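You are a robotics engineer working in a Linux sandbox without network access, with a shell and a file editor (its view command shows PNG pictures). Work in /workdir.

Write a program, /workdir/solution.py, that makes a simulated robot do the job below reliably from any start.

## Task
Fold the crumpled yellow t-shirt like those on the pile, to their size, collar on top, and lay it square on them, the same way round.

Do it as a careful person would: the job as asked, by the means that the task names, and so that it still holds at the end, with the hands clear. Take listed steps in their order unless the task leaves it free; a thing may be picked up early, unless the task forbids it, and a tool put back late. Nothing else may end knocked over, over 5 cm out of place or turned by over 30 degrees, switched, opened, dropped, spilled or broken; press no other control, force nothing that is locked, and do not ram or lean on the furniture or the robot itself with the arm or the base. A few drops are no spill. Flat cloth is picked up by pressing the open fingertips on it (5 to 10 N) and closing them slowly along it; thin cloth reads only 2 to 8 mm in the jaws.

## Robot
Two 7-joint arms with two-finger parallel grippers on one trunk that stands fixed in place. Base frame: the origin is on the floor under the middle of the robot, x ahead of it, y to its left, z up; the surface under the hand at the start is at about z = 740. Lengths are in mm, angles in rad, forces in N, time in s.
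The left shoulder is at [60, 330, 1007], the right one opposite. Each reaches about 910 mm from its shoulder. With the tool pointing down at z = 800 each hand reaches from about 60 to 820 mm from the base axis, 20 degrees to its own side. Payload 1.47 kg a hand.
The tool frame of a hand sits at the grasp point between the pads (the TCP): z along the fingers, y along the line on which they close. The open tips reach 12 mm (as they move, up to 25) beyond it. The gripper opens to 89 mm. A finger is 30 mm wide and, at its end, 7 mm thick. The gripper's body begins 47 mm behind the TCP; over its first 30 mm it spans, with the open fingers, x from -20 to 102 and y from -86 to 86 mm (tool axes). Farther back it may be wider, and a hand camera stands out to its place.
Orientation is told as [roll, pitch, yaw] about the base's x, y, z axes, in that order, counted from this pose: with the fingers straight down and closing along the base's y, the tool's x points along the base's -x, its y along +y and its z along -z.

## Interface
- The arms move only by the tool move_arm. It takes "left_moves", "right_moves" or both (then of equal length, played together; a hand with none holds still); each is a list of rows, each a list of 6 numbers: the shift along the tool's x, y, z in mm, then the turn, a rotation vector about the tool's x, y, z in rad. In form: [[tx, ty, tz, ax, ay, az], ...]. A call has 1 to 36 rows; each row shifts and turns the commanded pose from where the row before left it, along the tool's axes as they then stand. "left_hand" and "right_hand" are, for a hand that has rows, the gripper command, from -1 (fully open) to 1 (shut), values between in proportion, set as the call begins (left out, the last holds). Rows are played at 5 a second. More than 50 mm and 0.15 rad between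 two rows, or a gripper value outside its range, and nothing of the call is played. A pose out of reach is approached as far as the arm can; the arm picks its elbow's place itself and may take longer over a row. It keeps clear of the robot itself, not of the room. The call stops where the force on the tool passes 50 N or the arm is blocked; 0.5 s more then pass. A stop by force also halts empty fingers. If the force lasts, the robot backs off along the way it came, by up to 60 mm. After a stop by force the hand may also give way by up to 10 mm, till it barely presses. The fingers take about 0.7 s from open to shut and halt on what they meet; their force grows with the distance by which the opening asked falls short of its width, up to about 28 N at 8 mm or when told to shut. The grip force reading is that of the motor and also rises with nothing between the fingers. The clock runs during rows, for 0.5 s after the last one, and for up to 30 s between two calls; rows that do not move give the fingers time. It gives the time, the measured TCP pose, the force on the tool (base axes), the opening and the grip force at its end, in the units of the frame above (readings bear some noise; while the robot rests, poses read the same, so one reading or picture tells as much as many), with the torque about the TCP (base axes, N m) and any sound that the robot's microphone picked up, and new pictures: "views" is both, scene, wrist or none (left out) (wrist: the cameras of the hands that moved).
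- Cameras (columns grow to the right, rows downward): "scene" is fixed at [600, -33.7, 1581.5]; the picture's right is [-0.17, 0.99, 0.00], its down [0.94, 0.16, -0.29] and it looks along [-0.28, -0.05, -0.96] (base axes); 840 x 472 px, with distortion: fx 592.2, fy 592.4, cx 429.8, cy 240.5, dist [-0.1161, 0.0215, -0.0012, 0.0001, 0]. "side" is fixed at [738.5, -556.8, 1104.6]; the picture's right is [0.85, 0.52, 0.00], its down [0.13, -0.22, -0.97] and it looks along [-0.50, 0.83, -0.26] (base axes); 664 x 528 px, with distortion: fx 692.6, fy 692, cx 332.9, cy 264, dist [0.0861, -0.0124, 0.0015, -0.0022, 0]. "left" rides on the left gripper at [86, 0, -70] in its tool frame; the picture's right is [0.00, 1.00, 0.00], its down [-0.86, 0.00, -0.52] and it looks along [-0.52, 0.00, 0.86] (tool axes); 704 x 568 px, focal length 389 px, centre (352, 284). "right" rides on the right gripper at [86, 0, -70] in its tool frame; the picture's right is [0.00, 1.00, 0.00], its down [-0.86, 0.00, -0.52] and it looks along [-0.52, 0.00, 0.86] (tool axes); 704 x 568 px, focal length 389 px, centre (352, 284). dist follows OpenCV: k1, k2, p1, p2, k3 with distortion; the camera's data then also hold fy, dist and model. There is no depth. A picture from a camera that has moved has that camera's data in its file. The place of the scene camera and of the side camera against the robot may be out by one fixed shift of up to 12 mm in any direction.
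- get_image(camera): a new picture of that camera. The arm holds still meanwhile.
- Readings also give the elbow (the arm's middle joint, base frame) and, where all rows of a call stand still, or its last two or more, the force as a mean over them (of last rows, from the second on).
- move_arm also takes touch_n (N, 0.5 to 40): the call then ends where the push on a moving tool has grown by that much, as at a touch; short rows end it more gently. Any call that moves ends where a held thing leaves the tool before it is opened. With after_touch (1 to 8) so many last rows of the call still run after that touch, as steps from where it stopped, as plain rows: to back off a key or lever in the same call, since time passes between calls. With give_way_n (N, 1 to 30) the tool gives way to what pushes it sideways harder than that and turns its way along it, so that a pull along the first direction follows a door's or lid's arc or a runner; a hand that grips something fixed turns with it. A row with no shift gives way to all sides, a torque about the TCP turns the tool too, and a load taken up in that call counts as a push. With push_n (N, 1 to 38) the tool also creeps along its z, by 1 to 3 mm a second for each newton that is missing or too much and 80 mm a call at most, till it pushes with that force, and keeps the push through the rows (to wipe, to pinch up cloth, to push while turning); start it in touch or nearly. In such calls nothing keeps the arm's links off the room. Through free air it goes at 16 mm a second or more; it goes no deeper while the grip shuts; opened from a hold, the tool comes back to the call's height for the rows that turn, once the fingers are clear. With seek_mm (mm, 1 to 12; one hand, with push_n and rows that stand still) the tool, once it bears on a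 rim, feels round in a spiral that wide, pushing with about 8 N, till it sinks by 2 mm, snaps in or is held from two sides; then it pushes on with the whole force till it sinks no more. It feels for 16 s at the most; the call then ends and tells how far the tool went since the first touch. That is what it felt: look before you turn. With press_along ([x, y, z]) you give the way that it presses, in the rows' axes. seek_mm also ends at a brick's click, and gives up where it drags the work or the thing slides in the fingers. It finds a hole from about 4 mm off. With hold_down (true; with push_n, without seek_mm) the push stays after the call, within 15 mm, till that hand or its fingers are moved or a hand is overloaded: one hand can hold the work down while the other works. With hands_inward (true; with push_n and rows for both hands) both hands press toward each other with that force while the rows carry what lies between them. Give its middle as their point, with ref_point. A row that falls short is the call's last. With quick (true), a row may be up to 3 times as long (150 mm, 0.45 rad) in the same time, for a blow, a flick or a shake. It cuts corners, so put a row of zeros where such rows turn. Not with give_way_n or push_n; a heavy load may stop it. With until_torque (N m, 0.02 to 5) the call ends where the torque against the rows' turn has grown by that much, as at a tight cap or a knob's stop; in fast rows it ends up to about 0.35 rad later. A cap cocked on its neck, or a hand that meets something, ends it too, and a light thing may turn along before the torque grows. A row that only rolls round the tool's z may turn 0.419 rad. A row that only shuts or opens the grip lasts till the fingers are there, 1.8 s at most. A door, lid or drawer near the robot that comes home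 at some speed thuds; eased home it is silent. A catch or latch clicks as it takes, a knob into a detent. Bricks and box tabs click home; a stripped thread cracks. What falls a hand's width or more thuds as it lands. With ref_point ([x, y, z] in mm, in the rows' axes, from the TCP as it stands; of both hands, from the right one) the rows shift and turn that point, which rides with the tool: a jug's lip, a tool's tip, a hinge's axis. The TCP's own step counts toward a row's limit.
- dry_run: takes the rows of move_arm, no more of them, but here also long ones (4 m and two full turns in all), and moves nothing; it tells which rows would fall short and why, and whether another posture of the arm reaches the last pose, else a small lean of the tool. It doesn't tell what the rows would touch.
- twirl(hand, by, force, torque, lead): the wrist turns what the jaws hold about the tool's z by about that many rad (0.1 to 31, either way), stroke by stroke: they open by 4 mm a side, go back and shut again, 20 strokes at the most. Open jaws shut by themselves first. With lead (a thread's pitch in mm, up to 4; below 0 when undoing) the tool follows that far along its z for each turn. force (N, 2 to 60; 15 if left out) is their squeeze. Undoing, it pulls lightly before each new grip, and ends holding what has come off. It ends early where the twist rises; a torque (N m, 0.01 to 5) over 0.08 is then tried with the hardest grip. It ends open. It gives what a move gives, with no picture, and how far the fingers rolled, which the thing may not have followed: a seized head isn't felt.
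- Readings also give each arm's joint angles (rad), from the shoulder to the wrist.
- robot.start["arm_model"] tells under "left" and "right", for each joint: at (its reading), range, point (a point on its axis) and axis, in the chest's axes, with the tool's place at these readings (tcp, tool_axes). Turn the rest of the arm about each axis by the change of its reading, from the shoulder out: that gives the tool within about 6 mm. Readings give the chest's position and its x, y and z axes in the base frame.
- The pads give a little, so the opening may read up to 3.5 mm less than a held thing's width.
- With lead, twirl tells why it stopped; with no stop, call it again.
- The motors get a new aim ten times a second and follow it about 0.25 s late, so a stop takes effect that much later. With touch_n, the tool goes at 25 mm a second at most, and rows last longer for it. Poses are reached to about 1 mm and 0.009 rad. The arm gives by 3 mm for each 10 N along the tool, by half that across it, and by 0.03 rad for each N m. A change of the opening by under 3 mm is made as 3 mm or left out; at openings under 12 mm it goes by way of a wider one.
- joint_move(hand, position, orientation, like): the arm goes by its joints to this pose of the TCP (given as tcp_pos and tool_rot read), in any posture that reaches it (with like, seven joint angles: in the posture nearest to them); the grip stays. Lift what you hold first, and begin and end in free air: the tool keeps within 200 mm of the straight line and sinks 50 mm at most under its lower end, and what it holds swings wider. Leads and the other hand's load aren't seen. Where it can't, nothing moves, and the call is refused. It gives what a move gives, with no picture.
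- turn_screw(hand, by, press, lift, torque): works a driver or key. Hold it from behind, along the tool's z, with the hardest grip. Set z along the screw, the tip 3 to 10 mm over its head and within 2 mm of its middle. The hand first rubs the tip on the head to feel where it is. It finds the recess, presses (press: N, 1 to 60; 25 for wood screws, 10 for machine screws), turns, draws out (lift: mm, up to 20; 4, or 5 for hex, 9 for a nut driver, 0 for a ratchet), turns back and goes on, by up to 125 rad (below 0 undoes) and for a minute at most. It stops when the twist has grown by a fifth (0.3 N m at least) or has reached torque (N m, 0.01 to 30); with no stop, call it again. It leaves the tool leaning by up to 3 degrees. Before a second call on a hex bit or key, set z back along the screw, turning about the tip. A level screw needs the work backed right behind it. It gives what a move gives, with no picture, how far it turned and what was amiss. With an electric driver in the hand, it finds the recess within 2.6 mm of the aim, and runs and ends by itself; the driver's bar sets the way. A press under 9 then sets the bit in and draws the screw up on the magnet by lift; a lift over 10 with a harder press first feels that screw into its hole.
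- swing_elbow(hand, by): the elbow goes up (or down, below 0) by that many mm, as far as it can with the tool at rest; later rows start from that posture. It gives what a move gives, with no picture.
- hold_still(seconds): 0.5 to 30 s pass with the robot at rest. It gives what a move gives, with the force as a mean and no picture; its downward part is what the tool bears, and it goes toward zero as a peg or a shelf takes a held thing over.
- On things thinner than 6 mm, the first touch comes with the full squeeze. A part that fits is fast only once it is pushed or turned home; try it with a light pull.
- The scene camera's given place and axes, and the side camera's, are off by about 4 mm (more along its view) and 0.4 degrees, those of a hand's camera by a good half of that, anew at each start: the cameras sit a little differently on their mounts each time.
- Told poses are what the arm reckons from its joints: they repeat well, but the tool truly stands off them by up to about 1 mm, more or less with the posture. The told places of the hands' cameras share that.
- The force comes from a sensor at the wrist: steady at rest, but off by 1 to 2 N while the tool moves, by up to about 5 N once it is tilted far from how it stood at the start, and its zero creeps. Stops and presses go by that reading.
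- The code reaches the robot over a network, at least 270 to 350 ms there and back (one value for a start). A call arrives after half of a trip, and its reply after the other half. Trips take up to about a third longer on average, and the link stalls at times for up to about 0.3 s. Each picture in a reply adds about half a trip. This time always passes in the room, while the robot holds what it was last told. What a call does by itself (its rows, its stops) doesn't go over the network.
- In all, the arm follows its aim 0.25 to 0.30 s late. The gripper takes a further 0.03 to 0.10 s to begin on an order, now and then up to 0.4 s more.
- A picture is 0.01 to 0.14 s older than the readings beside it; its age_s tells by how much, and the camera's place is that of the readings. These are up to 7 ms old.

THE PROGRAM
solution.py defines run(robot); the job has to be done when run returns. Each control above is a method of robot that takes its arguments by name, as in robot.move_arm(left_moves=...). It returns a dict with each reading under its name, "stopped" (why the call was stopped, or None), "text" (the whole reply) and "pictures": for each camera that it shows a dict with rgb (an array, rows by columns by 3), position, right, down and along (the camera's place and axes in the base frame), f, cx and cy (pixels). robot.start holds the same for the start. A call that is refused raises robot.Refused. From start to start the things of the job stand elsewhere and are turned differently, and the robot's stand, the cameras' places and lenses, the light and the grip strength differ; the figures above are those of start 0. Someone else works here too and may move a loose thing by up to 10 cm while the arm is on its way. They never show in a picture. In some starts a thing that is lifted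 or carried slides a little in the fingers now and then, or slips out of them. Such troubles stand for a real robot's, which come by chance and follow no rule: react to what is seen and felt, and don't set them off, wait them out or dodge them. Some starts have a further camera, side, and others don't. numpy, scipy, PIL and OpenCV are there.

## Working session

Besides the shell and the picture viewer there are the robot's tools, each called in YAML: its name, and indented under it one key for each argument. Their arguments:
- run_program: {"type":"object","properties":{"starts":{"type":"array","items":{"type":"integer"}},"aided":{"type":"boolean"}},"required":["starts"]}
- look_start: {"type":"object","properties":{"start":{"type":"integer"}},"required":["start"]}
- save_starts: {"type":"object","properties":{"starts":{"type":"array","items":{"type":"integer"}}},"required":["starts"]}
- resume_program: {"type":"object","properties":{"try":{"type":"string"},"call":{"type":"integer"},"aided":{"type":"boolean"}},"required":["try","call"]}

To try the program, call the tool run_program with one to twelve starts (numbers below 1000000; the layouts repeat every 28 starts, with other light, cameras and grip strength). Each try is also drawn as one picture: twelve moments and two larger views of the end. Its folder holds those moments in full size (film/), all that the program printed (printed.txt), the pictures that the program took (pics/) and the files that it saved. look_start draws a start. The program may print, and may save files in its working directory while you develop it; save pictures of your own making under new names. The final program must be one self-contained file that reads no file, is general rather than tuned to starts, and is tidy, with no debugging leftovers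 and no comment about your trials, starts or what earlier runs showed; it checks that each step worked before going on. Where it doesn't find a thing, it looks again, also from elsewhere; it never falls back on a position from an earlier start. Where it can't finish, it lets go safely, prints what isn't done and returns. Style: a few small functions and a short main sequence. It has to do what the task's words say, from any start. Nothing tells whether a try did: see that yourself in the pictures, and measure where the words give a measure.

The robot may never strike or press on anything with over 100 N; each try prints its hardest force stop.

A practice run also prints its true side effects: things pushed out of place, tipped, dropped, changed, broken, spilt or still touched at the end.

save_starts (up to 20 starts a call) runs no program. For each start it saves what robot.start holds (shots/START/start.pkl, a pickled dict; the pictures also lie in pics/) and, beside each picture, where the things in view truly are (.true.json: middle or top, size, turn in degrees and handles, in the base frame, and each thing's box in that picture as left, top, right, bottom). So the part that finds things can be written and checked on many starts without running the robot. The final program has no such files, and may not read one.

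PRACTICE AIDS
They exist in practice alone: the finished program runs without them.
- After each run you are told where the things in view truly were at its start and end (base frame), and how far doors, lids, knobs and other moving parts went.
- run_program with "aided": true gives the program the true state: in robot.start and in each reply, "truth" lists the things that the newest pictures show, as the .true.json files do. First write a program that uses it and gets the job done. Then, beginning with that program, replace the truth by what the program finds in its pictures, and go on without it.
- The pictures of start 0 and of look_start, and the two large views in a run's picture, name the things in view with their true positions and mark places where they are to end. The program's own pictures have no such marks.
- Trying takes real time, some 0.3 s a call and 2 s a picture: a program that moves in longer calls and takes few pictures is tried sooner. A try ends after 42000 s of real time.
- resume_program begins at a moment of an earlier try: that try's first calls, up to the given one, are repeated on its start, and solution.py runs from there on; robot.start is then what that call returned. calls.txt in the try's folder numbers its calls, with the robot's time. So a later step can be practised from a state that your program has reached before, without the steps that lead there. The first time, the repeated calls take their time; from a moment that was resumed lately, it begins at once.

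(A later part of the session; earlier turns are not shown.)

```bash
cd /workdir; sed -n 1,420p solution.py
```

```text
"""Folds the crumpled t-shirt and lays it on the pile.

The shirt is hung by its sleeves and laid out back up, lifted by the hem till the collar falls
open, folded at both sides and in half, and then carried by that fold onto the pile, which turns
it collar up. A hand's pose is [x, y, z of the fingertips, heading, lean, roll]: the fingers
close across the heading, lean points them along it and roll to its left.
"""
import cv2
import numpy as np
from scipy import ndimage, optimize
from scipy.spatial.transform import Rotation

PI = np.pi
ATTEMPTS = 7
HANDS = ("left", "right")
SIDE = {"left": 1, "right": -1}
FLIP = np.diag([1.0, -1.0, -1.0])
TABLE = 740.0
PILE_HEIGHT = 41.0
FINGERTIP = 25.0
CELL = 2.0
GRID = np.float32(np.stack(np.meshgrid(np.arange(100, 1160, CELL), np.arange(-900, 900, CELL), indexing="ij"), -1))
# The shirt's pattern, along it from the collar and across it from the middle, and half the size of a folded one.
LENGTH, HALF_WIDTH, SLEEVE, SHOULDER = 475, 169, 260, ((-10, 50), (10, 100), (36, 150))
HALF_FOLDED = np.array([122, 108])
# The path on which hanging cloth is laid down taut: share of the way left, share of the height.
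LAY = np.array([(1.0, 1.04), (0.79, 0.93), (0.54, 0.70), (0.29, 0.38), (0.10, 0.11)])


class Setback(Exception):
    """A step didn't work."""


class Rumpled(Setback):
    """The shirt is spread out the right way round, but not flat."""


class Untidy(Setback):
    """The shirt is on the pile, but not as it should be."""


# ---- Geometry

def unit(angle):
    return np.array([np.cos(angle), np.sin(angle)])


def bearing(vector):
    return float(np.arctan2(vector[1], vector[0]))


def nearest(angle, to, period=2 * PI):
    return angle + period * np.round((to - angle) / period)


def place(frame, points):
    """Points given in a frame (x, y, turn) on the table, in the base frame."""
    return np.asarray(points, float) @ np.array([unit(frame[2]), unit(frame[2] + PI / 2)]) + frame[:2]


def within(frame, points):
    """The reverse of place."""
    return (points - frame[:2]) @ np.array([unit(frame[2]), unit(frame[2] + PI / 2)]).T


def pose(xy, height, heading=0.0, lean=0.0, roll=0.0):
    return np.array([*xy, TABLE + height, heading, lean, roll], float)


def shifted(p, xy=(0, 0), up=0.0, tilt=(0, 0)):
    """The pose moved, and its fingers tilted towards a direction on the table."""
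    return p + [*xy, up, 0, unit(p[3]) @ tilt, unit(p[3] + PI / 2) @ tilt]


def turned(p, by):
    """The pose with another heading, the fingers pointing as before."""
    return np.array([*p[:3], p[3] + by, *within(np.array([0, 0, by]), p[4:])])


def tool(p):
    """The TCP and the tool's axes."""
    axes = Rotation.from_euler("ZXY", [p[3], p[5], -p[4]]).as_matrix() @ FLIP
    return p[:3] - FINGERTIP * axes[:, 2], axes


def attitude(axes):
    heading, roll, pitch = Rotation.from_matrix(axes @ FLIP).as_euler("ZXY")
    return heading, -pitch, roll


def outward(hand, xy):
    return bearing([xy[0] - 60, xy[1] - 330 * SIDE[hand]])


def spare_reach(hand, p):
    """How far the arm is from being stretched out or cramped."""
    tcp, axes = tool(p)
    wrist = tcp - 247 * axes[:, 2] - [60, 330 * SIDE[hand], 1007]
    along = wrist @ axes[:, 2]
    return min(649 - np.hypot(along, np.linalg.norm(wrist - along * axes[:, 2]) - 76), np.hypot(*wrist[:2]) - 190)


def reachable(hand, p, free=(4, 5)):
    """The pose, tilted just so far that the arm is neither stretched nor cramped."""
    p, margin = p.copy(), np.clip(0.25 * (p[2] - TABLE) - 4, 10, 32)
    p[3] = np.clip(p[3], outward(hand, p) - 2.85, outward(hand, p) + 2.85)
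    for _ in range(40):
        now = spare_reach(hand, p)
        if now > margin - 0.5:
            break
        slope = np.array([100 * (spare_reach(hand, p + 0.01 * np.eye(6)[i]) - now) * (i in free) for i in range(6)])
        size = np.linalg.norm(slope)
        if size < 25:
            break
        p += min((margin - now) / size, 0.05) * slope / size
    return p


def pinch_pose(hand, xy, heading, lean=0.0):
    """Both fingertips on the table; far out, the hand turns a little so that leaning gains reach."""
    towards = nearest(outward(hand, xy), heading) - heading
    for give in np.arange(0, 0.65, 0.1):
        p = reachable(hand, pose(xy, 8, heading + np.clip(towards, -give, give), lean), free=(4,))
        if spare_reach(hand, p) > 9 and p[4] < max(lean, 0.5) + give + 0.01:
            break
    return shifted(p, up=15 * abs(np.sin(p[4])))


def view_pose(hand, target, apart, lean):
    """The hand's camera high over the table, looking at it from the hand's own side."""
    aim = np.array([target[0], target[1] + SIDE[hand] * apart, TABLE])
    for k in np.arange(0, 1, 0.04):
        camera = (1 - k) * (aim + [0, 0, 590]) + k * np.array([400, SIDE[hand] * 250, 1200])
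        axes = Rotation.align_vectors([aim - camera], [[0, 0, -1]])[0].as_matrix() @ tool(pose((0, 0), 0, -SIDE[hand] * PI / 2, lean))[1]
        p = np.array([*(camera - axes @ [86, 0, -70 - FINGERTIP]), *attitude(axes)])
        if spare_reach(hand, p) > 25:
            break
    return p


def subdivide(paths, steps, turn):
    """Paths (hands x stations x 6) with stations put in, so that no row is too long."""
    stations, limits = [paths[:, 0]], []
    for a, b, step in zip(paths.swapaxes(0, 1), paths.swapaxes(0, 1)[1:], steps):
        swing = max(Rotation.from_matrix(tool(p)[1].T @ tool(q)[1]).magnitude() for p, q in zip(a, b))
        swing = max(swing, np.linalg.norm((b - a)[:, 3:], axis=1).max())
        way = np.linalg.norm((b - a)[:, :3], axis=1).max() + FINGERTIP * np.linalg.norm((b - a)[:, 4:], axis=1).max()
        n = int(np.ceil(max(way / step, swing / turn, 0.5)))
        stations += list(np.linspace(a, b, n + 1)[1:])
        limits += [step] * n
    return np.stack(stations, 1), np.array(limits)


def rows(path):
    frames = [tool(p) for p in path]
    return [[*map(float, a.T @ (q - p)), *map(float, Rotation.from_matrix(a.T @ b).as_rotvec())]
            for (p, a), (q, b) in zip(frames, frames[1:])]


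# ---- The arms

class Arms:
    def __init__(self, robot):
        self.robot, self.read, self.at, self.holding = robot, dict(robot.start), {}, set()
        for hand in HANDS:
            self.sync(hand)

    def sync(self, hand):
        axes = Rotation.from_euler("xyz", self.read[hand + "_tool_rot"]).as_matrix() @ np.diag([-1.0, 1.0, -1.0])
        tip = self.read[hand + "_tcp_pos"] + FINGERTIP * axes[:, 2]
        heading, lean, roll = attitude(axes)
        wound = outward(hand, tip) + SIDE[hand] * self.read[hand + "_joint angles"][6]
        self.at[hand] = np.array([*tip, nearest(heading, wound), lean, roll])

    def move(self, goals, step=48, rest=0, opening=None, **options):
        """Takes each hand through its pose or poses, and checks that it still has what it held."""
        paths, pace = np.array([[self.at[hand], *np.atleast_2d(goal)] for hand, goal in goals.items()]), 3 if "quick" in options else 1
        paths, steps = subdivide(paths, [step * pace] * (paths.shape[1] - 1), 0.125 * pace)
        paths = np.array([[p if np.allclose(p, path[0]) else reachable(hand, p) for p in path] for hand, path in zip(goals, paths)])
        paths = subdivide(paths, np.minimum(1.25 * steps, 49.5 * pace), 0.148 * pace)[0]
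        paths = np.concatenate([paths] + [paths[:, -1:]] * rest, 1)
        if opening is not None:
            options.update({hand + "_hand": 1 - 2 * opening / 89 for hand in goals})
        for first in range(0, paths.shape[1] - 1, 36):
            parts = dict(zip(goals, paths[:, first:first + 37]))
            try:
                reply = self.robot.move_arm(**{hand + "_moves": rows(part) for hand, part in parts.items()}, **options)
            except self.robot.Refused:
                return False
            self.read.update(reply)
            off = {hand: np.linalg.norm(tool(part[-1])[0] - reply[hand + "_tcp_pos"]) for hand, part in parts.items()}
            for hand, part in parts.items():
                self.at[hand] = part[-1]
                if reply["stopped"] or "push_n" in options or off[hand] > 6:
                    self.sync(hand)
            if any(reply[hand + "_opening"] < 0.5 for hand in self.holding):
                raise Setback("the shirt slipped from the fingers")
            if reply["stopped"] or max(off.values()) > 15:
                return False
        return True

    def stay(self, hands, count, **options):
        self.move({hand: self.at[hand] for hand in hands}, rest=count - 1, **options)

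    def twisted(self, hand):
        joints = self.read[hand + "_joint angles"]
        return abs(joints[2]) > 1.2 or abs(joints[4]) > 1.6 or abs(joints[0] + SIDE[hand] * outward(hand, self.at[hand])) > 1.1

    def unwind(self, hand, p):
        """Goes to the pose by the joints, elbow up."""
        p = reachable(hand, p)
        (tcp, axes), out = tool(p), outward(hand, p)
        try:
            self.read.update(self.robot.joint_move(
                hand=hand, position=tcp.tolist(), like=[-SIDE[hand] * out, 0.2, 0, 1.5, 0, 1.3, float(SIDE[hand] * (p[3] - out))],
                orientation=Rotation.from_matrix(axes @ np.diag([-1.0, 1.0, -1.0])).as_euler("xyz").tolist()))
        except self.robot.Refused:
            return
        self.sync(hand)

    def go(self, poses, **options):
        """Moves empty hands through the air; an arm that twists itself up or falls short goes by its joints."""
        for hand in filter(self.twisted, poses):
            self.unwind(hand, poses[hand])
        arrived = self.move(poses, **options)
        astray = [hand for hand in poses if self.twisted(hand) or not arrived]
        for hand in astray:
            self.unwind(hand, poses[hand])
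        if astray:
            self.move(poses)

    def pinch(self, poses, width, push=6):
        """Presses the open fingertips on the cloth and shuts them; a hand that missed tries wider."""
        for attempt in range(2):
            self.go({hand: shifted(p, up=30 if attempt else 80) for hand, p in poses.items()}, opening=width + 12 * attempt)
            self.move(poses)
            for _ in range(3):
                self.stay(poses, 3, push_n=push)
                if all(self.read[hand + "_ft_force"][2] > 0.5 * push for hand in poses):
                    break
            self.stay(poses, 1, push_n=push, opening=0)
            self.holding |= {hand for hand in poses if self.read[hand + "_opening"] > 1}
            poses = {hand: p for hand, p in poses.items() if hand not in self.holding}
            if not poses:
                return
        raise Setback("the fingers didn't catch the cloth")

    def release(self, hands, width=30, stroke=None):
        """Opens the fingers and draws them out, stroking the cloth's edge flat if asked."""
        self.holding -= set(hands)
        self.stay(hands, 1, opening=width)
        out = {hand: shifted(self.at[hand], stroke, 8) if stroke is not None else
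               self.at[hand] - [*(45 * tool(self.at[hand])[1][:, 2]), 0, 0, 0] for hand in hands}
        self.move({hand: [p, shifted(p, up=60)] for hand, p in out.items()})

    def look(self, target, hands=HANDS, apart=150, lean=0.33):
        self.go({hand: view_pose(hand, target, apart, lean) for hand in hands}, opening=89)
        pictures = [self.robot.get_image(camera=hand)["pictures"][hand] for hand in hands]
        return pictures


class Hold:
    """Both hands on one taut line of the cloth, moved as one."""

    def __init__(self, arms, slack=0.0):
        left, right = arms.at["left"][:2], arms.at["right"][:2]
        self.arms, self.middle, self.width = arms, (left + right) / 2, np.linalg.norm(left - right) - slack
        self.turn = nearest(bearing(left - right) - PI / 2, 0)
        self.grips = {hand: arms.at[hand][3:5] - (self.turn, 0) for hand in HANDS}

    def station(self, hand, middle, height, turn=0.0, tilt=0.0):
        heading, lean = self.grips[hand]
        p = pose(middle + SIDE[hand] * self.width / 2 * unit(turn + PI / 2), height, turn + heading, lean)
        return shifted(p, tilt=tilt * unit(turn))

    def carry(self, stations, **options):
        paths = {hand: [self.station(hand, *s) for s in stations] for hand in HANDS}
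        self.arms.move(paths, **options)
        if any(np.linalg.norm(self.arms.at[hand][:3] - paths[hand][-1][:3]) > 60 for hand in HANDS):
            raise Setback("the arms stopped short")


# ---- Seeing

def colours(picture, height):
    """What lies where on a level plane, by its colour against the mat, which is the bluest thing in view."""
    ray = np.dstack([GRID, np.full(GRID.shape[:2], TABLE + height)]) - picture["position"]
    depth = np.maximum(ray @ picture["along"], 1)
    column, row = (np.float32(picture[c] + picture["f"] * (ray @ picture[axis]) / depth) for c, axis in (("cx", "right"), ("cy", "down")))
    rgb = cv2.remap(cv2.GaussianBlur(picture["rgb"], (0, 0), 0.7), column, row, cv2.INTER_LINEAR)
    r, g, b = np.moveaxis(np.log(np.float32(rgb) + 6), -1, 0)
    tint, seen = np.dstack([(r + g) / 2 - b, g - r]), rgb.max(-1) > 20
    tints = tint[rgb.max(-1) >= 0.2 * rgb.max()]
    mat = np.median(tints[np.argsort(tints @ (1, 0.5))[:len(tints) // 10 + 1]], 0)
    for _ in range(3):
        off = np.linalg.norm(tints - mat, axis=1)
        mat = np.median(tints[off < off.min() + 0.1], 0)
    warm, green = np.moveaxis(tint - mat, -1, 0)
    printed = (warm > 0.64) & (green > -0.08)
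    return {"shirt": (warm > 0.68) & (green < -0.18) | printed, "print": printed,
            "pile": (green > 0.19) & (green / 2 + warm > -0.05) & (warm < 0.45), "mat": seen & (warm < 0.15) & (np.abs(green) < 0.14)}


def patch(pictures, kind, height, region=True):
    """The largest patch of one kind that no picture shows to be something lower."""
    views = [colours(picture, height) for picture in pictures]
    lower = {"shirt": ("mat", "pile"), "pile": ("mat",)}.get(kind, ())
    mask = np.any([v[kind] for v in views], 0) & ~np.any([v[other] for v in views for other in lower], 0) & region
    mask = cv2.morphologyEx(cv2.medianBlur(np.uint8(mask), 3), cv2.MORPH_CLOSE, np.ones((3, 3), np.uint8))
    contours = cv2.findContours(mask, cv2.RETR_EXTERNAL, cv2.CHAIN_APPROX_NONE)[0]
    filled = np.zeros_like(mask)
    if contours:
        cv2.drawContours(filled, [max(contours, key=cv2.contourArea)], 0, 1, -1)
    if filled.sum() * CELL ** 2 < 8000:
        raise Setback(f"the {kind} isn't to be seen")
    return filled > 0


def showing(pictures, kind, height, region):
    """The area of one kind that shows in the region."""
    return max((colours(picture, height)[kind] & region).sum() * CELL ** 2 for picture in pictures)


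def tip(points, score, inset=18):
    """Where to pinch the point of the outline that scores highest, and the way it points."""
    end = points[np.argmax(score)]
    way = bearing(end - points[np.linalg.norm(points - end, axis=1) < 55].mean(0))
    return end - inset * unit(way), way


def trace(corners, step):
    corners = np.asarray(corners, float)
    return np.vstack([np.linspace(a, b, max(1, round(np.linalg.norm(b - a) / step)), endpoint=False) for a, b in zip(corners, corners[1:])])


def match(mask, edge, inner, about):
    """The frame, turned about so, in which a piece of the pattern lies on the outline, and each point's miss."""
    depth = CELL * (cv2.distanceTransform(np.uint8(mask), cv2.DIST_L2, 5) - cv2.distanceTransform(np.uint8(~mask), cv2.DIST_L2, 5))

    def miss(points, order=1):
        return ndimage.map_coordinates(depth, np.moveaxis((points - GRID[0, 0]) / CELL, -1, 0), order=order, mode="nearest")

    rim, tries = GRID[mask & ~ndimage.binary_erosion(mask)][::3], []
    for turn in about + np.radians(np.arange(-30, 31, 3)):
        turned = place([0, 0, turn], np.vstack([edge, inner]))
        for k in (len(edge) // 4, 3 * len(edge) // 4):
            off = miss(rim[:, None] + (turned - turned[k]), 0)
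            cost = np.minimum(np.abs(off[:, :len(edge)]), 20).mean(1) + 20 * (off[:, len(edge):] < 0).mean(1)
            tries.append((cost.min(), *(rim[cost.argmin()] - turned[k]), turn))
    best = min((optimize.least_squares(lambda f: miss(place(f, edge)), t[1:], loss="cauchy", f_scale=3, x_scale=[1, 1, 0.005])
                for t in sorted(tries)[:6]), key=lambda fit: fit.cost)
    return best.x, np.minimum(np.abs(best.fun), 30)


def find_body(mask, about, first=320, sides=(1, -1)):
    """The shirt's frame, from the hem and the open sides below first, and how far the outline misses."""
    edge = np.vstack([trace([(first, HALF_WIDTH), (LENGTH, HALF_WIDTH), (LENGTH, 0)], 12) * [1, side] for side in sides])
    frame, miss = match(mask, edge, [(u, side * v) for u in (260, 420) for v in (-60, 120) for side in sides], about)
    return frame, miss.mean()


def reach_across(mask, body, side, first, last):
    """How far the cloth reaches to one side of the shirt's middle, between first and last along it."""
    along, across = within(body, GRID[mask]).T
    return np.max(side * across[(along > first) & (along < last)], initial=0)


def reach_along(mask, body, at):
    """Where along the shirt the cloth begins and ends, at that distance from its middle."""
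    along, across = within(body, GRID[mask]).T
    cut = along[np.abs(across - at) < 10]
    return cut.min(initial=LENGTH), cut.max(initial=LENGTH - 30)


def centre_line(mask, frame, first, last):
    """The frame moved onto the middle of a strip, and the strip's edges from first to last."""
    inside, along = within(frame, GRID[mask]), np.linspace(first, last, 7)
    cuts = [inside[np.abs(inside[:, 0] - u) < 8, 1] for u in along]
    if not all(map(len, cuts)):
        raise Setback("the folds didn't come out as they should")
    edges = np.array([(cut.max(), cut.min()) for cut in cuts])
    slope, offset = np.polyfit(along, edges.mean(1), 1)
    return np.array([*place(frame, (0, offset)), frame[2] + slope]), edges - (offset + slope * along)[:, None]


def find_pile(pictures):
    middle, size, angle = cv2.minAreaRect(GRID[patch(pictures, "pile", PILE_HEIGHT - 6)])
    if min(size) < 170 or max(size) > 280:
        raise Setback("the pile isn't to be seen whole")
    return np.array([*middle, nearest(np.radians(angle), 0, PI / 2)])


class Room:
    """Where the pile is, and where there is room on the mat."""

    def __init__(self, arms):
        self.arms, self.slid = arms, 0.0
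        try:
            across = GRID[patch([arms.robot.start["pictures"][hand] for hand in HANDS], "shirt", 20)][:, 1].mean()
        except Setback:
            across = 0
        self.pile, mat = self.search(lambda pictures: (find_pile(pictures), patch(pictures, "mat", 0)), (520, across - 100))
        (self.near, right), (_, self.left) = np.percentile(GRID[mat], [0.3, 99.7], 0)
        self.clear = GRID[..., 1] > right - 30
        middle = np.clip(45, self.pile[1] + 400, self.left - 290)
        self.collar = np.array([max(self.near - 28, 270 - 0.3 * max(middle - 100, 0)), middle])

    def search(self, find, target, **view):
        """What find makes of new pictures of the target; where it fails, it gets some from other places."""
        for shift in (0, -180, 180):
            try:
                return find(self.arms.look(np.add(target, (0, shift)), **view))
            except Setback as why:
                failure = why
        raise failure

    def shirt(self, target, height=4, **view):
        return self.search(lambda pictures: patch(pictures, "shirt", height, self.clear), target, **view)

    def find_pile(self, target):
```

```bash
cd /workdir; sed -n 420,746p solution.py
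```

```text
    def find_pile(self, target):
        self.pile = self.search(find_pile, target, hands=["right"], apart=0)


# ---- The steps

def take_ends(arms, room, bias, slant):
    """Hangs the shirt by an outermost tip, trails it on the table and pinches the tail's end, or slant to the right of it."""
    points = GRID[room.shirt((room.near + 290, room.pile[1] + 450))]
    points = points[(points[:, 0] > room.near + 20) & (points[:, 1] > room.pile[1] + 160)]
    if not len(points):
        raise Untidy("the shirt lies in a heap on the pile")
    xy, way = tip(points, np.linalg.norm(points - points.mean(0), axis=1) + points @ bias)
    across = np.clip(-130, room.pile[1] + 290, room.left - 440)
    start, drag = np.array([max(room.near + 80, 320, 230 - 0.7 * across), across]), 0.6
    arms.go({"right": pose((380, min(start[1] - 330, xy[1] - 330, -300)), 360, 0.8, 0.2)})
    arms.pinch({"left": pinch_pose("left", xy, nearest(way, 0))}, 40)
    arms.move({"left": [shifted(arms.at["left"], up=100), pose(start, 600, 0.1, 1)]}, rest=2)
    arms.move({"left": [pose(start + far * unit(drag), *rest) for far, *rest in ((185, 555, 0.4, 1), (370, 480, 0.6, 1), (560, 370, 0.2, 0.85))]}, step=40)
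    points = GRID[room.shirt(start + 330 * unit(drag), hands=["right"], apart=230, lean=0.6)]
    xy, way = tip(points, points @ unit(drag + PI + slant))
    p = pinch_pose("right", xy, nearest(way, 0.8, PI), 0.25)
    arms.go({"right": shifted(p, (-40, -130), 130)})
    arms.pinch({"right": p}, 40)


def take_sleeves(arms, mask):
    """Pinches both sleeves of a shirt that was laid by a sleeve and a hem corner: one lies far out, one at the other end."""
    points = GRID[mask]
    side = max((1, -1), key=lambda side: np.max((points - np.median(points, 0)) @ (1, 0.7 * side)))
    tips = [tip(points, points @ towards) for towards in ((1, 0.7 * side), (-0.5, -side))]
    if np.ptp(points[:, 1]) < 445 or np.linalg.norm(tips[0][0] - tips[1][0]) < 340:
        raise Setback("the shirt didn't spread out")
    arms.pinch({hand: pinch_pose(hand, xy, way) for hand, (xy, way) in zip(HANDS[::side], tips)}, 40)


def lay_out(arms, room):
    """Stretches the shirt between the hands and lays it down towards the robot."""
    end, drop = np.array([max(room.collar[0] + 70, room.near + 80), room.collar[1]]), 355
    hold = Hold(arms)
    hold.grips = {hand: (nearest(PI / 2, heading, PI), 0) for hand, (heading, _) in hold.grips.items()}
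    hold.width = np.clip(hold.width, 230, 430)
    arms.move({hand: [shifted(arms.at[hand], up=70 * (hand == "right")), hold.station(hand, end + (290, 0), drop + 20)] for hand in HANDS})
    arms.move({hand: shifted(arms.at[hand], (0, SIDE[hand] * (560 - hold.width) / 2)) for hand in HANDS}, step=5, touch_n=3)
    hold.width = Hold(arms, 5).width
    hold.carry([(end + (left * (drop + 25), 0), high * drop) for left, high in LAY] + [(end, 14)], step=40)
    arms.release(HANDS)


def lift_hem(arms, room, mask, body):
    """Swings the hem up so that the top of the shirt, which lies folded back, flips open; lays it down again."""
    fold = np.clip(min(reach_along(mask, body, at)[0] for at in (50, -50)), 100, 200)
    corners = {hand: (reach_along(mask, body, SIDE[hand] * 148)[1] - 21, SIDE[hand] * 148) for hand in HANDS}
    arms.pinch({hand: pinch_pose(hand, place(body, corners[hand]), body[2], 0.2) for hand in HANDS}, 32)
    hold, end = Hold(arms, -2), room.collar + (LENGTH - 20, 0)
    top, height = place(body, (fold - 50, 0)), (LENGTH - 45 - min(fold, 140)) / LAY[0, 1]
    rise = [(hold.middle + left * (top - hold.middle), 8 + high * height, hold.turn) for left, high in LAY[::-1]]
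    hold.carry(rise[:2], step=35)
    hold.carry(rise[2:], rest=2, quick=True)
    hold.carry([(end + left * (top - end), high * height, left * hold.turn) for left, high in LAY[1:]] + [(end, 14)], step=35)
    arms.release(HANDS)


def survey(arms, room):
    """The spread shirt's outline, its frame, how far its hem misses the pattern, and whether its print shows."""
    def find(pictures):
        mask = patch(pictures, "shirt", 4, room.clear)
        return mask, *find_body(mask, 0), showing(pictures, "print", 4, mask) > 1500

    return room.search(find, room.collar + (250, 0))


def open_out(arms, room):
    """Lays the shirt out by its sleeves and lifts its hem till it lies flat, back up; returns its outline and frame."""
    for last in (False, False, True):
        lay_out(arms, room)
        mask, body, miss, _ = survey(arms, room)
        if miss < 8 or last:
            break
        take_sleeves(arms, mask)
    for leeway in (24, 45):
        if miss > 8:
            raise Setback("the shirt didn't spread out")
        lift_hem(arms, room, mask, body)
        mask, body, miss, printed = survey(arms, room)
        tuck = max(reach_along(mask, body, side * across)[0] - along for along, across in SHOULDER for side in (1, -1))
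        sleeve = min(reach_across(mask, body, side, 0, 280) for side in (1, -1))
        if printed and tuck < 70:
            raise Setback("the shirt lies front up")
        if miss < 6 and tuck < leeway and sleeve > HALF_WIDTH + 25:
            return mask, find_body(mask, body[2], 240)[0]
    raise Rumpled("the shirt doesn't lie flat")


def arc(p, line, out, share, rise, tilt=0.0):
    """The pose after that share of half a turn about a fold line; out points from the line to the pose."""
    radius, angle = (p[:2] - line) @ out, share * PI
    p = turned(p, 2 * share * (nearest(bearing(out) + PI / 2, p[3], PI) - p[3]))
    tilt -= share * place([0, 0, p[3]], p[4:]) @ out
    p = shifted(p, radius * (np.cos(angle) - 1) * out, tilt=tilt * out)
    p[2] = TABLE + 8 + 0.85 * radius * np.sin(angle) + (rise - 8) * share
    return p


def swing(p, body, side, half, shares, tilt):
    """The poses that turn a side of the shirt over, so that half is left of its width."""
    return [arc(p, place(body, (0, side * half)), side * unit(body[2] + PI / 2), share, 24, tilt * share) for share in shares]


def corner_pose(hand, mask, body, side):
    """Where the hand pinches the side's edge, as near to the hem as it reaches with ease."""
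    for along in (450, 435, 420):
        edge = reach_across(mask, body, side, along - 12, along + 12)
        p = pinch_pose(hand, place(body, (along, side * (edge - 18))), body[2], 0.1)
        if p[4] < 0.6:
            break
    return p


def shoulder_lag(room, body, side):
    """How far the shoulders have stayed behind as the shirt was drawn to that side, seen by the free hand."""
    mask = room.shirt(place(body, (300, 0)), hands=[HANDS[side > 0]])
    shoulders = place(find_body(mask, body[2], 240, [-side])[0], (100, 0))
    return np.clip(-side * within(body, shoulders)[1], -5, 40)


def fold_side(arms, room, mask, body, side, half, drag):
    """Turns one side over by its sleeve and, if in reach, its hem corner, after drawing the shirt that far to this side."""
    near, far = HANDS[::side]
    out, aside = side * unit(body[2] + PI / 2), pose(place(body, (330, -side * 330)), 300, body[2], 0.3)
    points = GRID[mask][within(body, GRID[mask])[:, 0] < 230]
    sleeve = tip(points, points @ (out - 0.3 * unit(body[2])), 25)[0]
    grips = {near: pinch_pose(near, sleeve, body[2], np.interp(sleeve[0], (300, 400, 500), (0, 0.25, 0.6))), far: corner_pose(far, mask, body, side)}
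    if grips[far][4] > 0.6 and not drag:
        del grips[far]
        arms.go({far: aside})
    arms.pinch(grips, 36, 7.5)
    curled = max(SLEEVE - reach_across(mask, body, side, 0, 280), 0)
    shares, half, grip = np.linspace(0.15, 1, 8), half - 0.15 * curled - 7 * (far not in grips), arms.at[near]
    paths = {near: swing(grip, body, side, half, np.clip(shares, 0.25, 0.75), -0.25), far: swing(arms.at[far], body, side, 100, shares, 0.7)}
    arms.move({hand: [paths[hand][0]] + [shifted(p, drag * out) for p in paths[hand]] for hand in grips}, step=25)
    if far in grips:
        arms.release([far])
        arms.go({far: aside})
    if drag:
        grip, body = shifted(grip, drag * out), body + [*(drag * out), 0]
        half -= 0.8 * (shoulder_lag(room, body, side) - 6)
    arms.move({near: swing(grip, body, side, half, (0.87, 1), 0.55)}, step=25)
    arms.release([near], stroke=-25 * out)
    return body


def fold_corner(arms, mask, body, side):
    """Turns a hem corner over that still lies open."""
    hand = HANDS[side < 0]
    arms.pinch({hand: corner_pose(hand, mask, body, side)}, 36, 7.5)
    arms.move({hand: swing(arms.at[hand], body, side, 92, np.linspace(0.15, 1, 8), 0.7)}, step=25)
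    arms.release([hand])


def fold_sides(arms, room, mask, body):
    first = -1 if body[1] > -10 else 1
    goal, half = np.clip(first * 45, room.pile[1] + 290, room.left - 185), 120
    for side, drag in ((first, max(first * (goal - body[1]), 0)), (-first, 0)):
        body = fold_side(arms, room, mask, body, side, half, drag)
        for tries in range(3):
            mask = room.shirt(place(body, (LENGTH / 2, 0)), 8)
            if side == first:
                body = find_body(mask, body[2], 240, [-side])[0]
            if reach_across(mask, body, side, 380, LENGTH) < HALF_FOLDED[1] + 15:
                break
            if tries == 2:
                raise Setback("a hem corner didn't fold over")
            fold_corner(arms, mask, body, side)
        bulge = reach_across(mask, body, side, 0, 380) - HALF_FOLDED[1]
        if bulge > 38:
            raise Setback("a sleeve didn't fold over")
        half -= 0.6 * (bulge - 5)
    return mask, body


def fold_half(arms, mask, body):
    """Turns the hem over onto the collar."""
    body, edges = centre_line(mask, body, 70, LENGTH - 25)
    arms.pinch({hand: pinch_pose(hand, place(body, (LENGTH - 22, edge - SIDE[hand] * 24)), body[2] - SIDE[hand] * PI / 2, 0.55)
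                for hand, edge in zip(HANDS, edges[-1])}, 38, 7)
    line, out, start = place(body, (263, 0)), unit(body[2]), dict(arms.at)
    arms.move({hand: [arc(start[hand], line, out, share, 46) for share in np.linspace(0, 1, 9)[1:]] for hand in HANDS}, step=25)
    arms.release(HANDS)
    return body


def slide_pile(arms, room, by):
    """Nudges the pile sideways by its foot, with the open fingers; to the right they reach in under what lies on it."""
    way, skew, lean, height, contact = (1, -0.06, 0, -5, 131) if by > 0 else (-1, 0.11, 0.5, -1, 108)
    start, end = (pose(room.pile[:2] + (0, y - way * contact), height, way * PI / 2 + skew, lean) for y in (-45 * way, by))
    arms.go({"right": shifted(start, up=140)}, opening=89)
    arms.move({"right": start})
    for left in np.arange(0, abs(by), 80)[::-1]:
        for back in (0, 25):
            arms.move({"right": shifted(end, (0, -way * (left + back)))}, step=14)
    for up in (0, 140):
        arms.move({"right": shifted(end, (0, -way * 45), up)})
    room.pile, room.slid = room.pile + (0, by, 0), room.slid + by


def fetch_pile(arms, room, body):
    """Slides the pile towards the packet if the left hand would have to tilt far to reach over it."""
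    def tilt(shift):
        p = reachable("left", pose(room.pile[:2] + (167, 72 + shift), 310, -PI / 2, 0.64))
        return p[5] if spare_reach("left", p) > 0 else PI

    arms.go({"left": view_pose("left", (450, max(room.pile[1] + 400, 0)), 150, 0.33)})
    room.find_pile(room.pile[:2])
    gap = place(body, (130, 0))[1] - room.pile[1] - 2 * HALF_FOLDED[1] - 30
    if tilt(0) > 0.85 and gap > 10:
        slide_pile(arms, room, next((shift for shift in np.arange(0, gap, 10) if tilt(shift) < 0.45), gap))
        room.find_pile(room.pile[:2])


def return_pile(arms, room):
    if room.slid:
        slide_pile(arms, room, -room.slid)


def stack(arms, room, body):
    """Lifts the packet by its fold and lays it on the pile from the far edge to the near one."""
    mask = room.shirt(place(body, (160, 0)), 15)
    spine = np.percentile(within(body, GRID[mask])[:, 0], 99)
    body, edges = centre_line(mask, body, 80, spine - 15)
    grips = {hand: place(body, (spine - 12, edge - inset)) for hand, edge, inset in zip(HANDS, edges[-1], (30, -22))}
    arms.go({"right": pose(grips["right"] - (60, 100), 260, 0.3 - PI / 2)})
    arms.pinch({hand: pinch_pose(hand, grips[hand], body[2] - PI / 2, lean) for hand, lean in zip(HANDS, (0.42, -0.1))}, 44, 7)
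    hold, drop = Hold(arms, -3), (spine + 2 * HALF_FOLDED[0]) / 2 - 10
    hold.carry([(hold.middle - back * unit(body[2]), height, hold.turn) for back, height in ((20, 90), (60, 190), (100, 310))], step=30, rest=2)
    hold.grips["left"] += (0, 0.22)

    def station(left, height):
        return place(room.pile, (258 * left - 89, edges[-1].mean())), PILE_HEIGHT + height, room.pile[2], 0.7 * (1 - left)

    hold.carry([station(1, 268)], step=30, rest=3)
    hold.carry([station(left, max(8 + high * drop, 40)) for left, high in LAY] + [station(0, 32)], step=25)
    arms.release(HANDS, 36)
    arms.move({"left": shifted(arms.at["left"], (0, 100), 80)})
    arms.go({"left": pose((480, max(room.pile[1] + 550, 150)), 360, -PI / 2, 0.3)})


def inspect_pile(arms, room, leeway=0):
    """Checks that the packet covers the pile, front up, and has its size, and that nothing sticks out."""
    def find(pictures):
        height, around = PILE_HEIGHT + 12, np.linalg.norm(GRID - room.pile[:2], axis=-1) < 210
        return patch(pictures, "shirt", height, room.clear), *(showing(pictures, kind, height, around) for kind in ("print", "pile"))

    mask, printed, bare = room.search(find, room.pile[:2], hands=["right"], apart=0)
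    outer, bulk = (np.percentile(within(room.pile, GRID[mask]), [share, 100 - share], 0) * [[-1], [1]] for share in (0.05, 3))
    over, sticking = outer - HALF_FOLDED, outer - bulk - 0.06 * HALF_FOLDED
    if np.abs(over).max() > 25 + leeway or bare > 6000:
        raise Untidy("the shirt doesn't lie square on the pile")
    if np.abs(over.sum(0)).max() > 25 + leeway / 3 or sticking.max() > 15 + leeway / 3 or printed < 2000:
        raise Untidy("the shirt isn't folded like those on the pile")


def pat(arms, room):
    """Presses the packet flat with the fingertips, where the sleeves and the fold make it thick."""
    spots = [pose(place(room.pile, (along, side * across)), PILE_HEIGHT + 5, room.pile[2])
             for along, across in ((-95, 38), (-45, 22), (5, 22), (55, 22)) for side in (1, -1)]
    arms.go({"right": shifted(spots[0], up=120)}, opening=70)
    for p in spots:
        arms.move({"right": [shifted(p, up=55), p]}, step=20, rest=1)
        arms.move({"right": shifted(p, up=55)}, step=20)


def let_go(arms, room):
    """Frees the hands; a shirt that is held up is first trailed down onto the mat."""
    held = [hand for hand in arms.holding if arms.read[hand + "_opening"] > 0.5 and arms.at[hand][2] > TABLE + 30][:1]
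    free, middle, arms.holding = [hand for hand in HANDS if hand not in held], room.collar + (200, 0), set()
    arms.release(free)
    for hand, other in zip(held, free):
        aside = SIDE[other] * max(SIDE[other] * middle[1] + 480, SIDE[other] * arms.at[other][1] + 100)
        arms.go({other: pose((400, aside), 360, 0, 0.2)})
        arms.move({hand: [shifted(arms.at[hand], up=max(TABLE + 300 - arms.at[hand][2], 0)),
                          pose(middle - (0, 130), 420, 0, 0.6), pose(middle + (0, 130), 50, 0, 0.2)]}, step=40)
        arms.release([hand])


def take_off(arms, room):
    """Takes the shirt off the pile, for another go."""
    arms.pinch({"right": shifted(pinch_pose("right", place(room.pile, (70, -80)), 0), up=PILE_HEIGHT + 10)}, 44)
    let_go(arms, room)


def fold_and_stack(arms, room, setback):
    """One go at the job; after a setback it begins at the end of the shirt that is likeliest to be a free corner."""
    if isinstance(setback, Untidy):
        take_off(arms, room)
    if setback:
        take_ends(arms, room, (-0.5, 1 if isinstance(setback, Rumpled) else -1), 0)
    else:
        take_ends(arms, room, (0, 0.1), 0.8)
    mask, body = open_out(arms, room)
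    mask, body = fold_sides(arms, room, mask, body)
    body = fold_half(arms, mask, body)
    fetch_pile(arms, room, body)
    stack(arms, room, body)
    inspect_pile(arms, room)
    pat(arms, room)
    return_pile(arms, room)
    inspect_pile(arms, room, leeway=15)


def run(robot):
    arms, setback = Arms(robot), None
    try:
        room = Room(arms)
    except Setback as why:
        print(f"Not done, and nothing was touched: {why}.")
        return
    for _ in range(ATTEMPTS):
        try:
            fold_and_stack(arms, room, setback)
            print("The shirt lies folded on the pile.")
            return
        except Setback as why:
            setback = why
            let_go(arms, room)
            return_pile(arms, room)
    print(f"Not done: {setback}.")
```

```bash
cd /workdir; cat dev/judge.py; echo ------; cat dev/centre.py; echo -----; cat dev/mk2.sh; ls runs | tail -30
```

```text
# judge.py RUN start:x,y,yaw ...  (true end place of the teal shirt where it was slid) -> /tmp/f.png + measures, for unaided runs
import sys,glob
sys.path.insert(0,'/workdir/dev')
from show import *
M={}; exec(''.join(l for l in open('/workdir/dev/main.py') if not l.rstrip().endswith('#DEV')),M)
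moved={int(a.split(':')[0]):eval(a.split(':')[1]) for a in sys.argv[2:]}; ims=[];names=[]
for d in sorted(glob.glob(f'/workdir/runs/{sys.argv[1]}_*')):
    st=int(d.split('start')[1]); px,py,yaw=moved.get(st,(*PILE[st%28],-89)); fr=np.array([px,py,np.radians(yaw+90)])
    p=load(sorted(glob.glob(d+'/pics/*_right.png'))[-1])
    q=M['within'](fr,M['GRID'][M['patch']([p],'shirt',53)]); r=cv2.minAreaRect(np.float32(q))
    out=np.r_[-q.min(0),q.max(0)]; bulk=np.r_[-np.percentile(q,3,0),np.percentile(q,97,0)]; half=np.array([122,107.5]*2)
    print(st,'L%d'%(st%28),'edges(near,right,far,left)',(out-half).round().astype(int),'size %d x %d fill %.2f ang %.1f'%(*sorted(r[1]),len(q)*4/np.prod(r[1]),(r[2]+45)%90-45),'stick',(out-bulk-.06*half).round().astype(int))
    x=(px-170,px+170); y=(py-170,py+170); s=340/380
    im=ortho(p,793,x,y,s); im=np.clip(im*(212/np.percentile(im[...,0],97)),0,255).astype(np.uint8)
    c=M['place'](fr,[(122,107.5),(122,-107.5),(-122,-107.5),(-122,107.5)])
    cv2.polylines(im,[np.int32([((y[1]-b)/s,(x[1]-a)/s) for a,b in c])],True,(255,0,0),1)
    ims.append(im[:,:,::-1].copy()); names.append(f'{st} L{st%28}')
mont(ims,'/tmp/f.png',4,380,names)
------
import sys,glob,re
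sys.path.insert(0,'/workdir/dev')
from show import *
rows=[]
for d in sorted(sum([glob.glob(f'/workdir/runs/{r}_*') for r in sys.argv[1:]],[])):
    fs=glob.glob(d+'/v*_final.pkl'); L=open(d+'/log.txt').read().split('\n')
    if not fs: continue
    t=lp(fs[0])['truth']['yellow']
    if t['centre'][2]<780: continue
    k=max(i for i,l in enumerate(L) if l.startswith('tops')); L=L[k:]
    B=[eval(l[5:l.index(']')+1]) for l in L if l.startswith('body')]
    lag=[float(l.split()[1]) for l in L if l.startswith('lag')] or [np.nan]
    R=[eval(l[6:]) for l in L if l.startswith('reach')]
    s=lp(sorted(glob.glob(d+'/v*_survey.pkl'))[-1]); 
    M={}; exec(''.join(l for l in open('/workdir/dev/main.py') if not l.rstrip().endswith('#DEV')),M)
    st=int(d.split('start')[1]); m=M['patch'](list(s['pictures'].values()),'shirt',4,M['GRID'][...,1]>PILE[st%28][1]-200)
    first=-1 if B[0][1]>-10 else 1
    sl=[M['reach_across'](m,np.array(B[0]),q,0,280) for q in (first,-first)]
    f=lp(fs[0]); mm=M['patch'](list(f['pictures'].values()),'shirt',58); P=M['GRID'][mm]
    c,sz,a=cv2.minAreaRect(P); fr=np.array([*c,M['nearest'](np.radians(a),0,np.pi/2)])
    n=M['within'](fr,np.array(t['neck'][:2])); pr=M['within'](fr,M['GRID'][M['colours'](list(f['pictures'].values())[0],72)['print']&mm].mean(0))
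    rows.append((st,st%28,first,first*(B[-1][1]-B[0][1]),lag[0],*sl,np.mean(R[0][:3]),np.mean(R[-1][:3]),n[1],pr[1],min(sz)))
rows.sort(key=lambda r:r[3])
print('start L first drag lag sl1 sl2 r1 r2 neck print width')
for r in rows: print(*['%4.0f'%v for v in r])
np.save('/tmp/rows.npy',rows)
-----
#!/bin/bash
# mk2.sh final | mk2.sh real | mk2.sh ghost   (variants in dev/var.py)
cd /workdir
if [ "$1" = final ]; then grep -v '#DEV$' dev/main.py > solution.py
else cat dev/main.py dev/harness.py dev/var.py > solution.py; [ "$1" = ghost ] && echo "GHOST = True" >> solution.py; fi
python3 -m py_compile solution.py && echo built
034_start497
034_start498
035_start27
035_start55
036_start507
036_start511
036_start514
036_start519
036_start521
036_start522
036_start524
036_start527
036_start528
036_start529
036_start530
036_start531
037_start27
037_start55
038_start160016
038_start260494
038_start270657
038_start282645
038_start31275
038_start320856
038_start332358
038_start333486
038_start37769
038_start412340
038_start423405
038_start844258
```

run_program:
  starts: [558867,603558,392973,403763,361345,389257,731199,576282,67564,690776,789368,332550]
  aided: false

```text
start 558867: the program ran to its end; ended at 358 s after 149 calls; force stops 0; side effects: none; picture: runs/039_start558867/film.png
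truly, at the start (base frame, mm): yellow t-shirt middle [520.0, -47.0, 766.0], its own corners (two of the hem, then the upper outer ends) [[472.0, -83.0, 746.0], [486.0, -31.0, 742.0], [538.0, -76.0, 741.0], [480.0, 94.0, 747.0]], the middle of its top edge [548.0, 1.0, 742.0], 20% lying open; folded teal t-shirt middle [491.0, -438.0, 771.0], turned -89.0 degrees; folded grey t-shirt middle [489.0, -446.0, 750.0], turned -91.0 degrees
truly, at the end (base frame, mm): yellow t-shirt middle [501.0, -435.0, 795.0], its own corners (two of the hem, then the upper outer ends) [[580.0, -387.0, 786.0], [588.0, -478.0, 783.0], [549.0, -415.0, 792.0], [563.0, -408.0, 786.0]], the middle of its top edge [626.0, -448.0, 769.0], 28% lying open
The shirt lies folded on the pile.

start 603558: the program ran to its end; ended at 381 s after 155 calls; force stops 0; side effects: none; picture: runs/039_start603558/film.png
truly, at the start (base frame, mm): yellow t-shirt middle [572.0, -162.0, 766.0], its own corners (two of the hem, then the upper outer ends) [[512.0, -165.0, 746.0], [553.0, -130.0, 742.0], [569.0, -197.0, 741.0], [621.0, -24.0, 747.0]], the middle of its top edge [623.0, -140.0, 742.0], 20% lying open; folded teal t-shirt middle [491.0, -638.0, 771.0], turned -89.0 degrees; folded grey t-shirt middle [489.0, -646.0, 750.0], turned -91.0 degrees
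truly, at the end (base frame, mm): yellow t-shirt middle [503.0, -635.0, 794.0], its own corners (two of the hem, then the upper outer ends) [[624.0, -568.0, 788.0], [594.0, -653.0, 792.0], [553.0, -637.0, 790.0], [569.0, -606.0, 797.0]], the middle of its top edge [622.0, -641.0, 783.0], 27% lying open; folded teal t-shirt middle [507.0, -639.0, 771.0], turned -87.0 degrees
The shirt lies folded on the pile.

start 392973: the program ran to its end; ended at 331 s after 134 calls; force stops 0; side effects: none; picture: runs/039_start392973/film.png
truly, at the start (base frame, mm): yellow t-shirt middle [472.0, 316.0, 766.0], its own corners (two of the hem, then the upper outer ends) [[420.0, 286.0, 746.0], [440.0, 336.0, 742.0], [486.0, 284.0, 741.0], [452.0, 460.0, 747.0]], the middle of its top edge [507.0, 359.0, 742.0], 20% lying open; folded teal t-shirt middle [441.0, -188.0, 771.0], turned -89.0 degrees; folded grey t-shirt middle [439.0, -196.0, 750.0], turned -91.0 degrees
truly, at the end (base frame, mm): yellow t-shirt middle [438.0, -183.0, 793.0], its own corners (two of the hem, then the upper outer ends) [[542.0, -123.0, 789.0], [535.0, -223.0, 786.0], [482.0, -168.0, 792.0], [469.0, -206.0, 787.0]], the middle of its top edge [561.0, -183.0, 780.0], 28% lying open
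The shirt lies folded on the pile.

start 403763: the program ran to its end; ended at 378 s after 152 calls; force stops 0; side effects: none; picture: runs/039_start403763/film.png
truly, at the start (base frame, mm): yellow t-shirt middle [516.0, -102.0, 766.0], its own corners (two of the hem, then the upper outer ends) [[456.0, -105.0, 746.0], [497.0, -70.0, 742.0], [513.0, -137.0, 741.0], [565.0, 35.0, 747.0]], the middle of its top edge [567.0, -80.0, 742.0], 20% lying open; folded teal t-shirt middle [491.0, -538.0, 771.0], turned -89.0 degrees; folded grey t-shirt middle [489.0, -546.0, 750.0], turned -91.0 degrees
truly, at the end (base frame, mm): yellow t-shirt middle [498.0, -536.0, 796.0], its own corners (two of the hem, then the upper outer ends) [[574.0, -495.0, 783.0], [586.0, -558.0, 785.0], [562.0, -561.0, 801.0], [555.0, -507.0, 797.0]], the middle of its top edge [620.0, -549.0, 782.0], 27% lying open; folded teal t-shirt middle [501.0, -538.0, 771.0], turned -87.0 degrees
The shirt lies folded on the pile.

start 361345: the program ran to its end; ended at 302 s after 126 calls; force stops 0; side effects: none; picture: runs/039_start361345/film.png
truly, at the start (base frame, mm): yellow t-shirt middle [496.0, 166.0, 766.0], its own corners (two of the hem, then the upper outer ends) [[440.0, 145.0, 746.0], [469.0, 191.0, 742.0], [505.0, 132.0, 741.0], [501.0, 312.0, 747.0]], the middle of its top edge [538.0, 202.0, 742.0], 20% lying open; folded teal t-shirt middle [491.0, -338.0, 771.0], turned -89.0 degrees; folded grey t-shirt middle [489.0, -346.0, 750.0], turned -91.0 degrees
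truly, at the end (base frame, mm): yellow t-shirt middle [484.0, -332.0, 795.0], its own corners (two of the hem, then the upper outer ends) [[584.0, -316.0, 785.0], [581.0, -369.0, 786.0], [544.0, -372.0, 801.0], [557.0, -308.0, 805.0]], the middle of its top edge [598.0, -341.0, 783.0], 25% lying open
The shirt lies folded on the pile.

start 389257: the program ran to its end; ended at 323 s after 128 calls; force stops 0; side effects: none; picture: runs/039_start389257/film.png
truly, at the start (base frame, mm): yellow t-shirt middle [471.0, 67.0, 766.0], its own corners (two of the hem, then the upper outer ends) [[419.0, 37.0, 746.0], [439.0, 87.0, 742.0], [485.0, 35.0, 741.0], [450.0, 211.0, 747.0]], the middle of its top edge [506.0, 110.0, 742.0], 20% lying open; folded teal t-shirt middle [491.0, -338.0, 771.0], turned -89.0 degrees; folded grey t-shirt middle [489.0, -346.0, 750.0], turned -91.0 degrees
truly, at the end (base frame, mm): yellow t-shirt middle [481.0, -334.0, 795.0], its own corners (two of the hem, then the upper outer ends) [[571.0, -313.0, 787.0], [553.0, -385.0, 791.0], [523.0, -386.0, 792.0], [555.0, -327.0, 789.0]], the middle of its top edge [615.0, -344.0, 781.0], 28% lying open
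The shirt lies folded on the pile.

start 731199: the program ran to its end; ended at 338 s after 135 calls; force stops 0; side effects: none; picture: runs/039_start731199/film.png
truly, at the start (base frame, mm): yellow t-shirt middle [487.0, 427.0, 766.0], its own corners (two of the hem, then the upper outer ends) [[428.0, 420.0, 746.0], [467.0, 458.0, 742.0], [487.0, 392.0, 741.0], [527.0, 568.0, 747.0]], the middle of its top edge [537.0, 453.0, 742.0], 20% lying open; folded teal t-shirt middle [441.0, -88.0, 771.0], turned -89.0 degrees; folded grey t-shirt middle [439.0, -96.0, 750.0], turned -91.0 degrees
truly, at the end (base frame, mm): yellow t-shirt middle [442.0, -86.0, 795.0], its own corners (two of the hem, then the upper outer ends) [[504.0, -46.0, 783.0], [521.0, -145.0, 785.0], [488.0, -77.0, 785.0], [496.0, -49.0, 795.0]], the middle of its top edge [570.0, -81.0, 761.0], 28% lying open
The shirt lies folded on the pile.

start 576282: the program ran to its end; ended at 302 s after 131 calls; force stops 0; side effects: none; picture: runs/039_start576282/film.png
truly, at the start (base frame, mm): yellow t-shirt middle [471.0, 208.0, 766.0], its own corners (two of the hem, then the upper outer ends) [[423.0, 174.0, 746.0], [438.0, 225.0, 742.0], [488.0, 178.0, 741.0], [438.0, 350.0, 747.0]], the middle of its top edge [502.0, 255.0, 742.0], 21% lying open; folded teal t-shirt middle [491.0, -238.0, 771.0], turned -89.0 degrees; folded grey t-shirt middle [489.0, -246.0, 750.0], turned -91.0 degrees
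truly, at the end (base frame, mm): yellow t-shirt middle [483.0, -245.0, 795.0], its own corners (two of the hem, then the upper outer ends) [[581.0, -185.0, 784.0], [533.0, -302.0, 783.0], [531.0, -327.0, 797.0], [513.0, -246.0, 787.0]], the middle of its top edge [618.0, -263.0, 777.0], 27% lying open
The shirt lies folded on the pile.

start 67564: the program ran to its end; ended at 348 s after 143 calls; force stops 0; side effects: none; picture: runs/039_start67564/film.png
truly, at the start (base frame, mm): yellow t-shirt middle [562.0, -3.0, 766.0], its own corners (two of the hem, then the upper outer ends) [[510.0, -34.0, 746.0], [530.0, 16.0, 742.0], [576.0, -35.0, 741.0], [540.0, 141.0, 747.0]], the middle of its top edge [596.0, 40.0, 742.0], 20% lying open
truly, at the end (base frame, mm): yellow t-shirt middle [490.0, -438.0, 794.0], its own corners (two of the hem, then the upper outer ends) [[587.0, -404.0, 786.0], [594.0, -480.0, 788.0], [532.0, -429.0, 788.0], [543.0, -418.0, 792.0]], the middle of its top edge [610.0, -447.0, 783.0], 27% lying open
The shirt lies folded on the pile.

start 690776: the program ran to its end; ended at 348 s after 146 calls; force stops 0; side effects: none; picture: runs/039_start690776/film.png
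truly, at the start (base frame, mm): yellow t-shirt middle [561.0, 4.0, 766.0], its own corners (two of the hem, then the upper outer ends) [[502.0, -1.0, 746.0], [541.0, 35.0, 742.0], [560.0, -31.0, 741.0], [604.0, 144.0, 747.0]], the middle of its top edge [611.0, 29.0, 742.0], 20% lying open; folded teal t-shirt middle [541.0, -388.0, 771.0], turned -89.0 degrees; folded grey t-shirt middle [539.0, -396.0, 750.0], turned -91.0 degrees
truly, at the end (base frame, mm): yellow t-shirt middle [545.0, -386.0, 795.0], its own corners (two of the hem, then the upper outer ends) [[650.0, -354.0, 784.0], [629.0, -410.0, 783.0], [606.0, -438.0, 801.0], [597.0, -357.0, 800.0]], the middle of its top edge [668.0, -393.0, 782.0], 25% lying open
The shirt lies folded on the pile.

start 789368: the program ran to its end; ended at 357 s after 149 calls; force stops 0; side effects: none; picture: runs/039_start789368/film.png
truly, at the start (base frame, mm): yellow t-shirt middle [475.0, -86.0, 766.0], its own corners (two of the hem, then the upper outer ends) [[434.0, -129.0, 746.0], [440.0, -75.0, 742.0], [498.0, -112.0, 741.0], [416.0, 48.0, 747.0]], the middle of its top edge [497.0, -34.0, 742.0], 21% lying open; folded teal t-shirt middle [491.0, -488.0, 771.0], turned -89.0 degrees; folded grey t-shirt middle [489.0, -496.0, 750.0], turned -91.0 degrees
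truly, at the end (base frame, mm): yellow t-shirt middle [488.0, -491.0, 794.0], its own corners (two of the hem, then the upper outer ends) [[576.0, -460.0, 783.0], [591.0, -521.0, 785.0], [528.0, -522.0, 792.0], [560.0, -472.0, 801.0]], the middle of its top edge [611.0, -496.0, 783.0], 28% lying open
The shirt lies folded on the pile.

start 332550: the program ran to its end; ended at 309 s after 124 calls; force stops 0; side effects: none; picture: runs/039_start332550/film.png
truly, at the start (base frame, mm): yellow t-shirt middle [410.0, 160.0, 766.0], its own corners (two of the hem, then the upper outer ends) [[350.0, 157.0, 746.0], [391.0, 192.0, 742.0], [408.0, 125.0, 741.0], [458.0, 298.0, 747.0]], the middle of its top edge [461.0, 182.0, 742.0], 20% lying open; folded teal t-shirt middle [441.0, -288.0, 771.0], turned -89.0 degrees; folded grey t-shirt middle [439.0, -296.0, 750.0], turned -91.0 degrees
truly, at the end (base frame, mm): yellow t-shirt middle [438.0, -290.0, 794.0], its own corners (two of the hem, then the upper outer ends) [[535.0, -262.0, 789.0], [525.0, -308.0, 788.0], [491.0, -329.0, 799.0], [473.0, -306.0, 792.0]], the middle of its top edge [567.0, -299.0, 774.0], 27% lying open
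The shirt lies folded on the pile.
```

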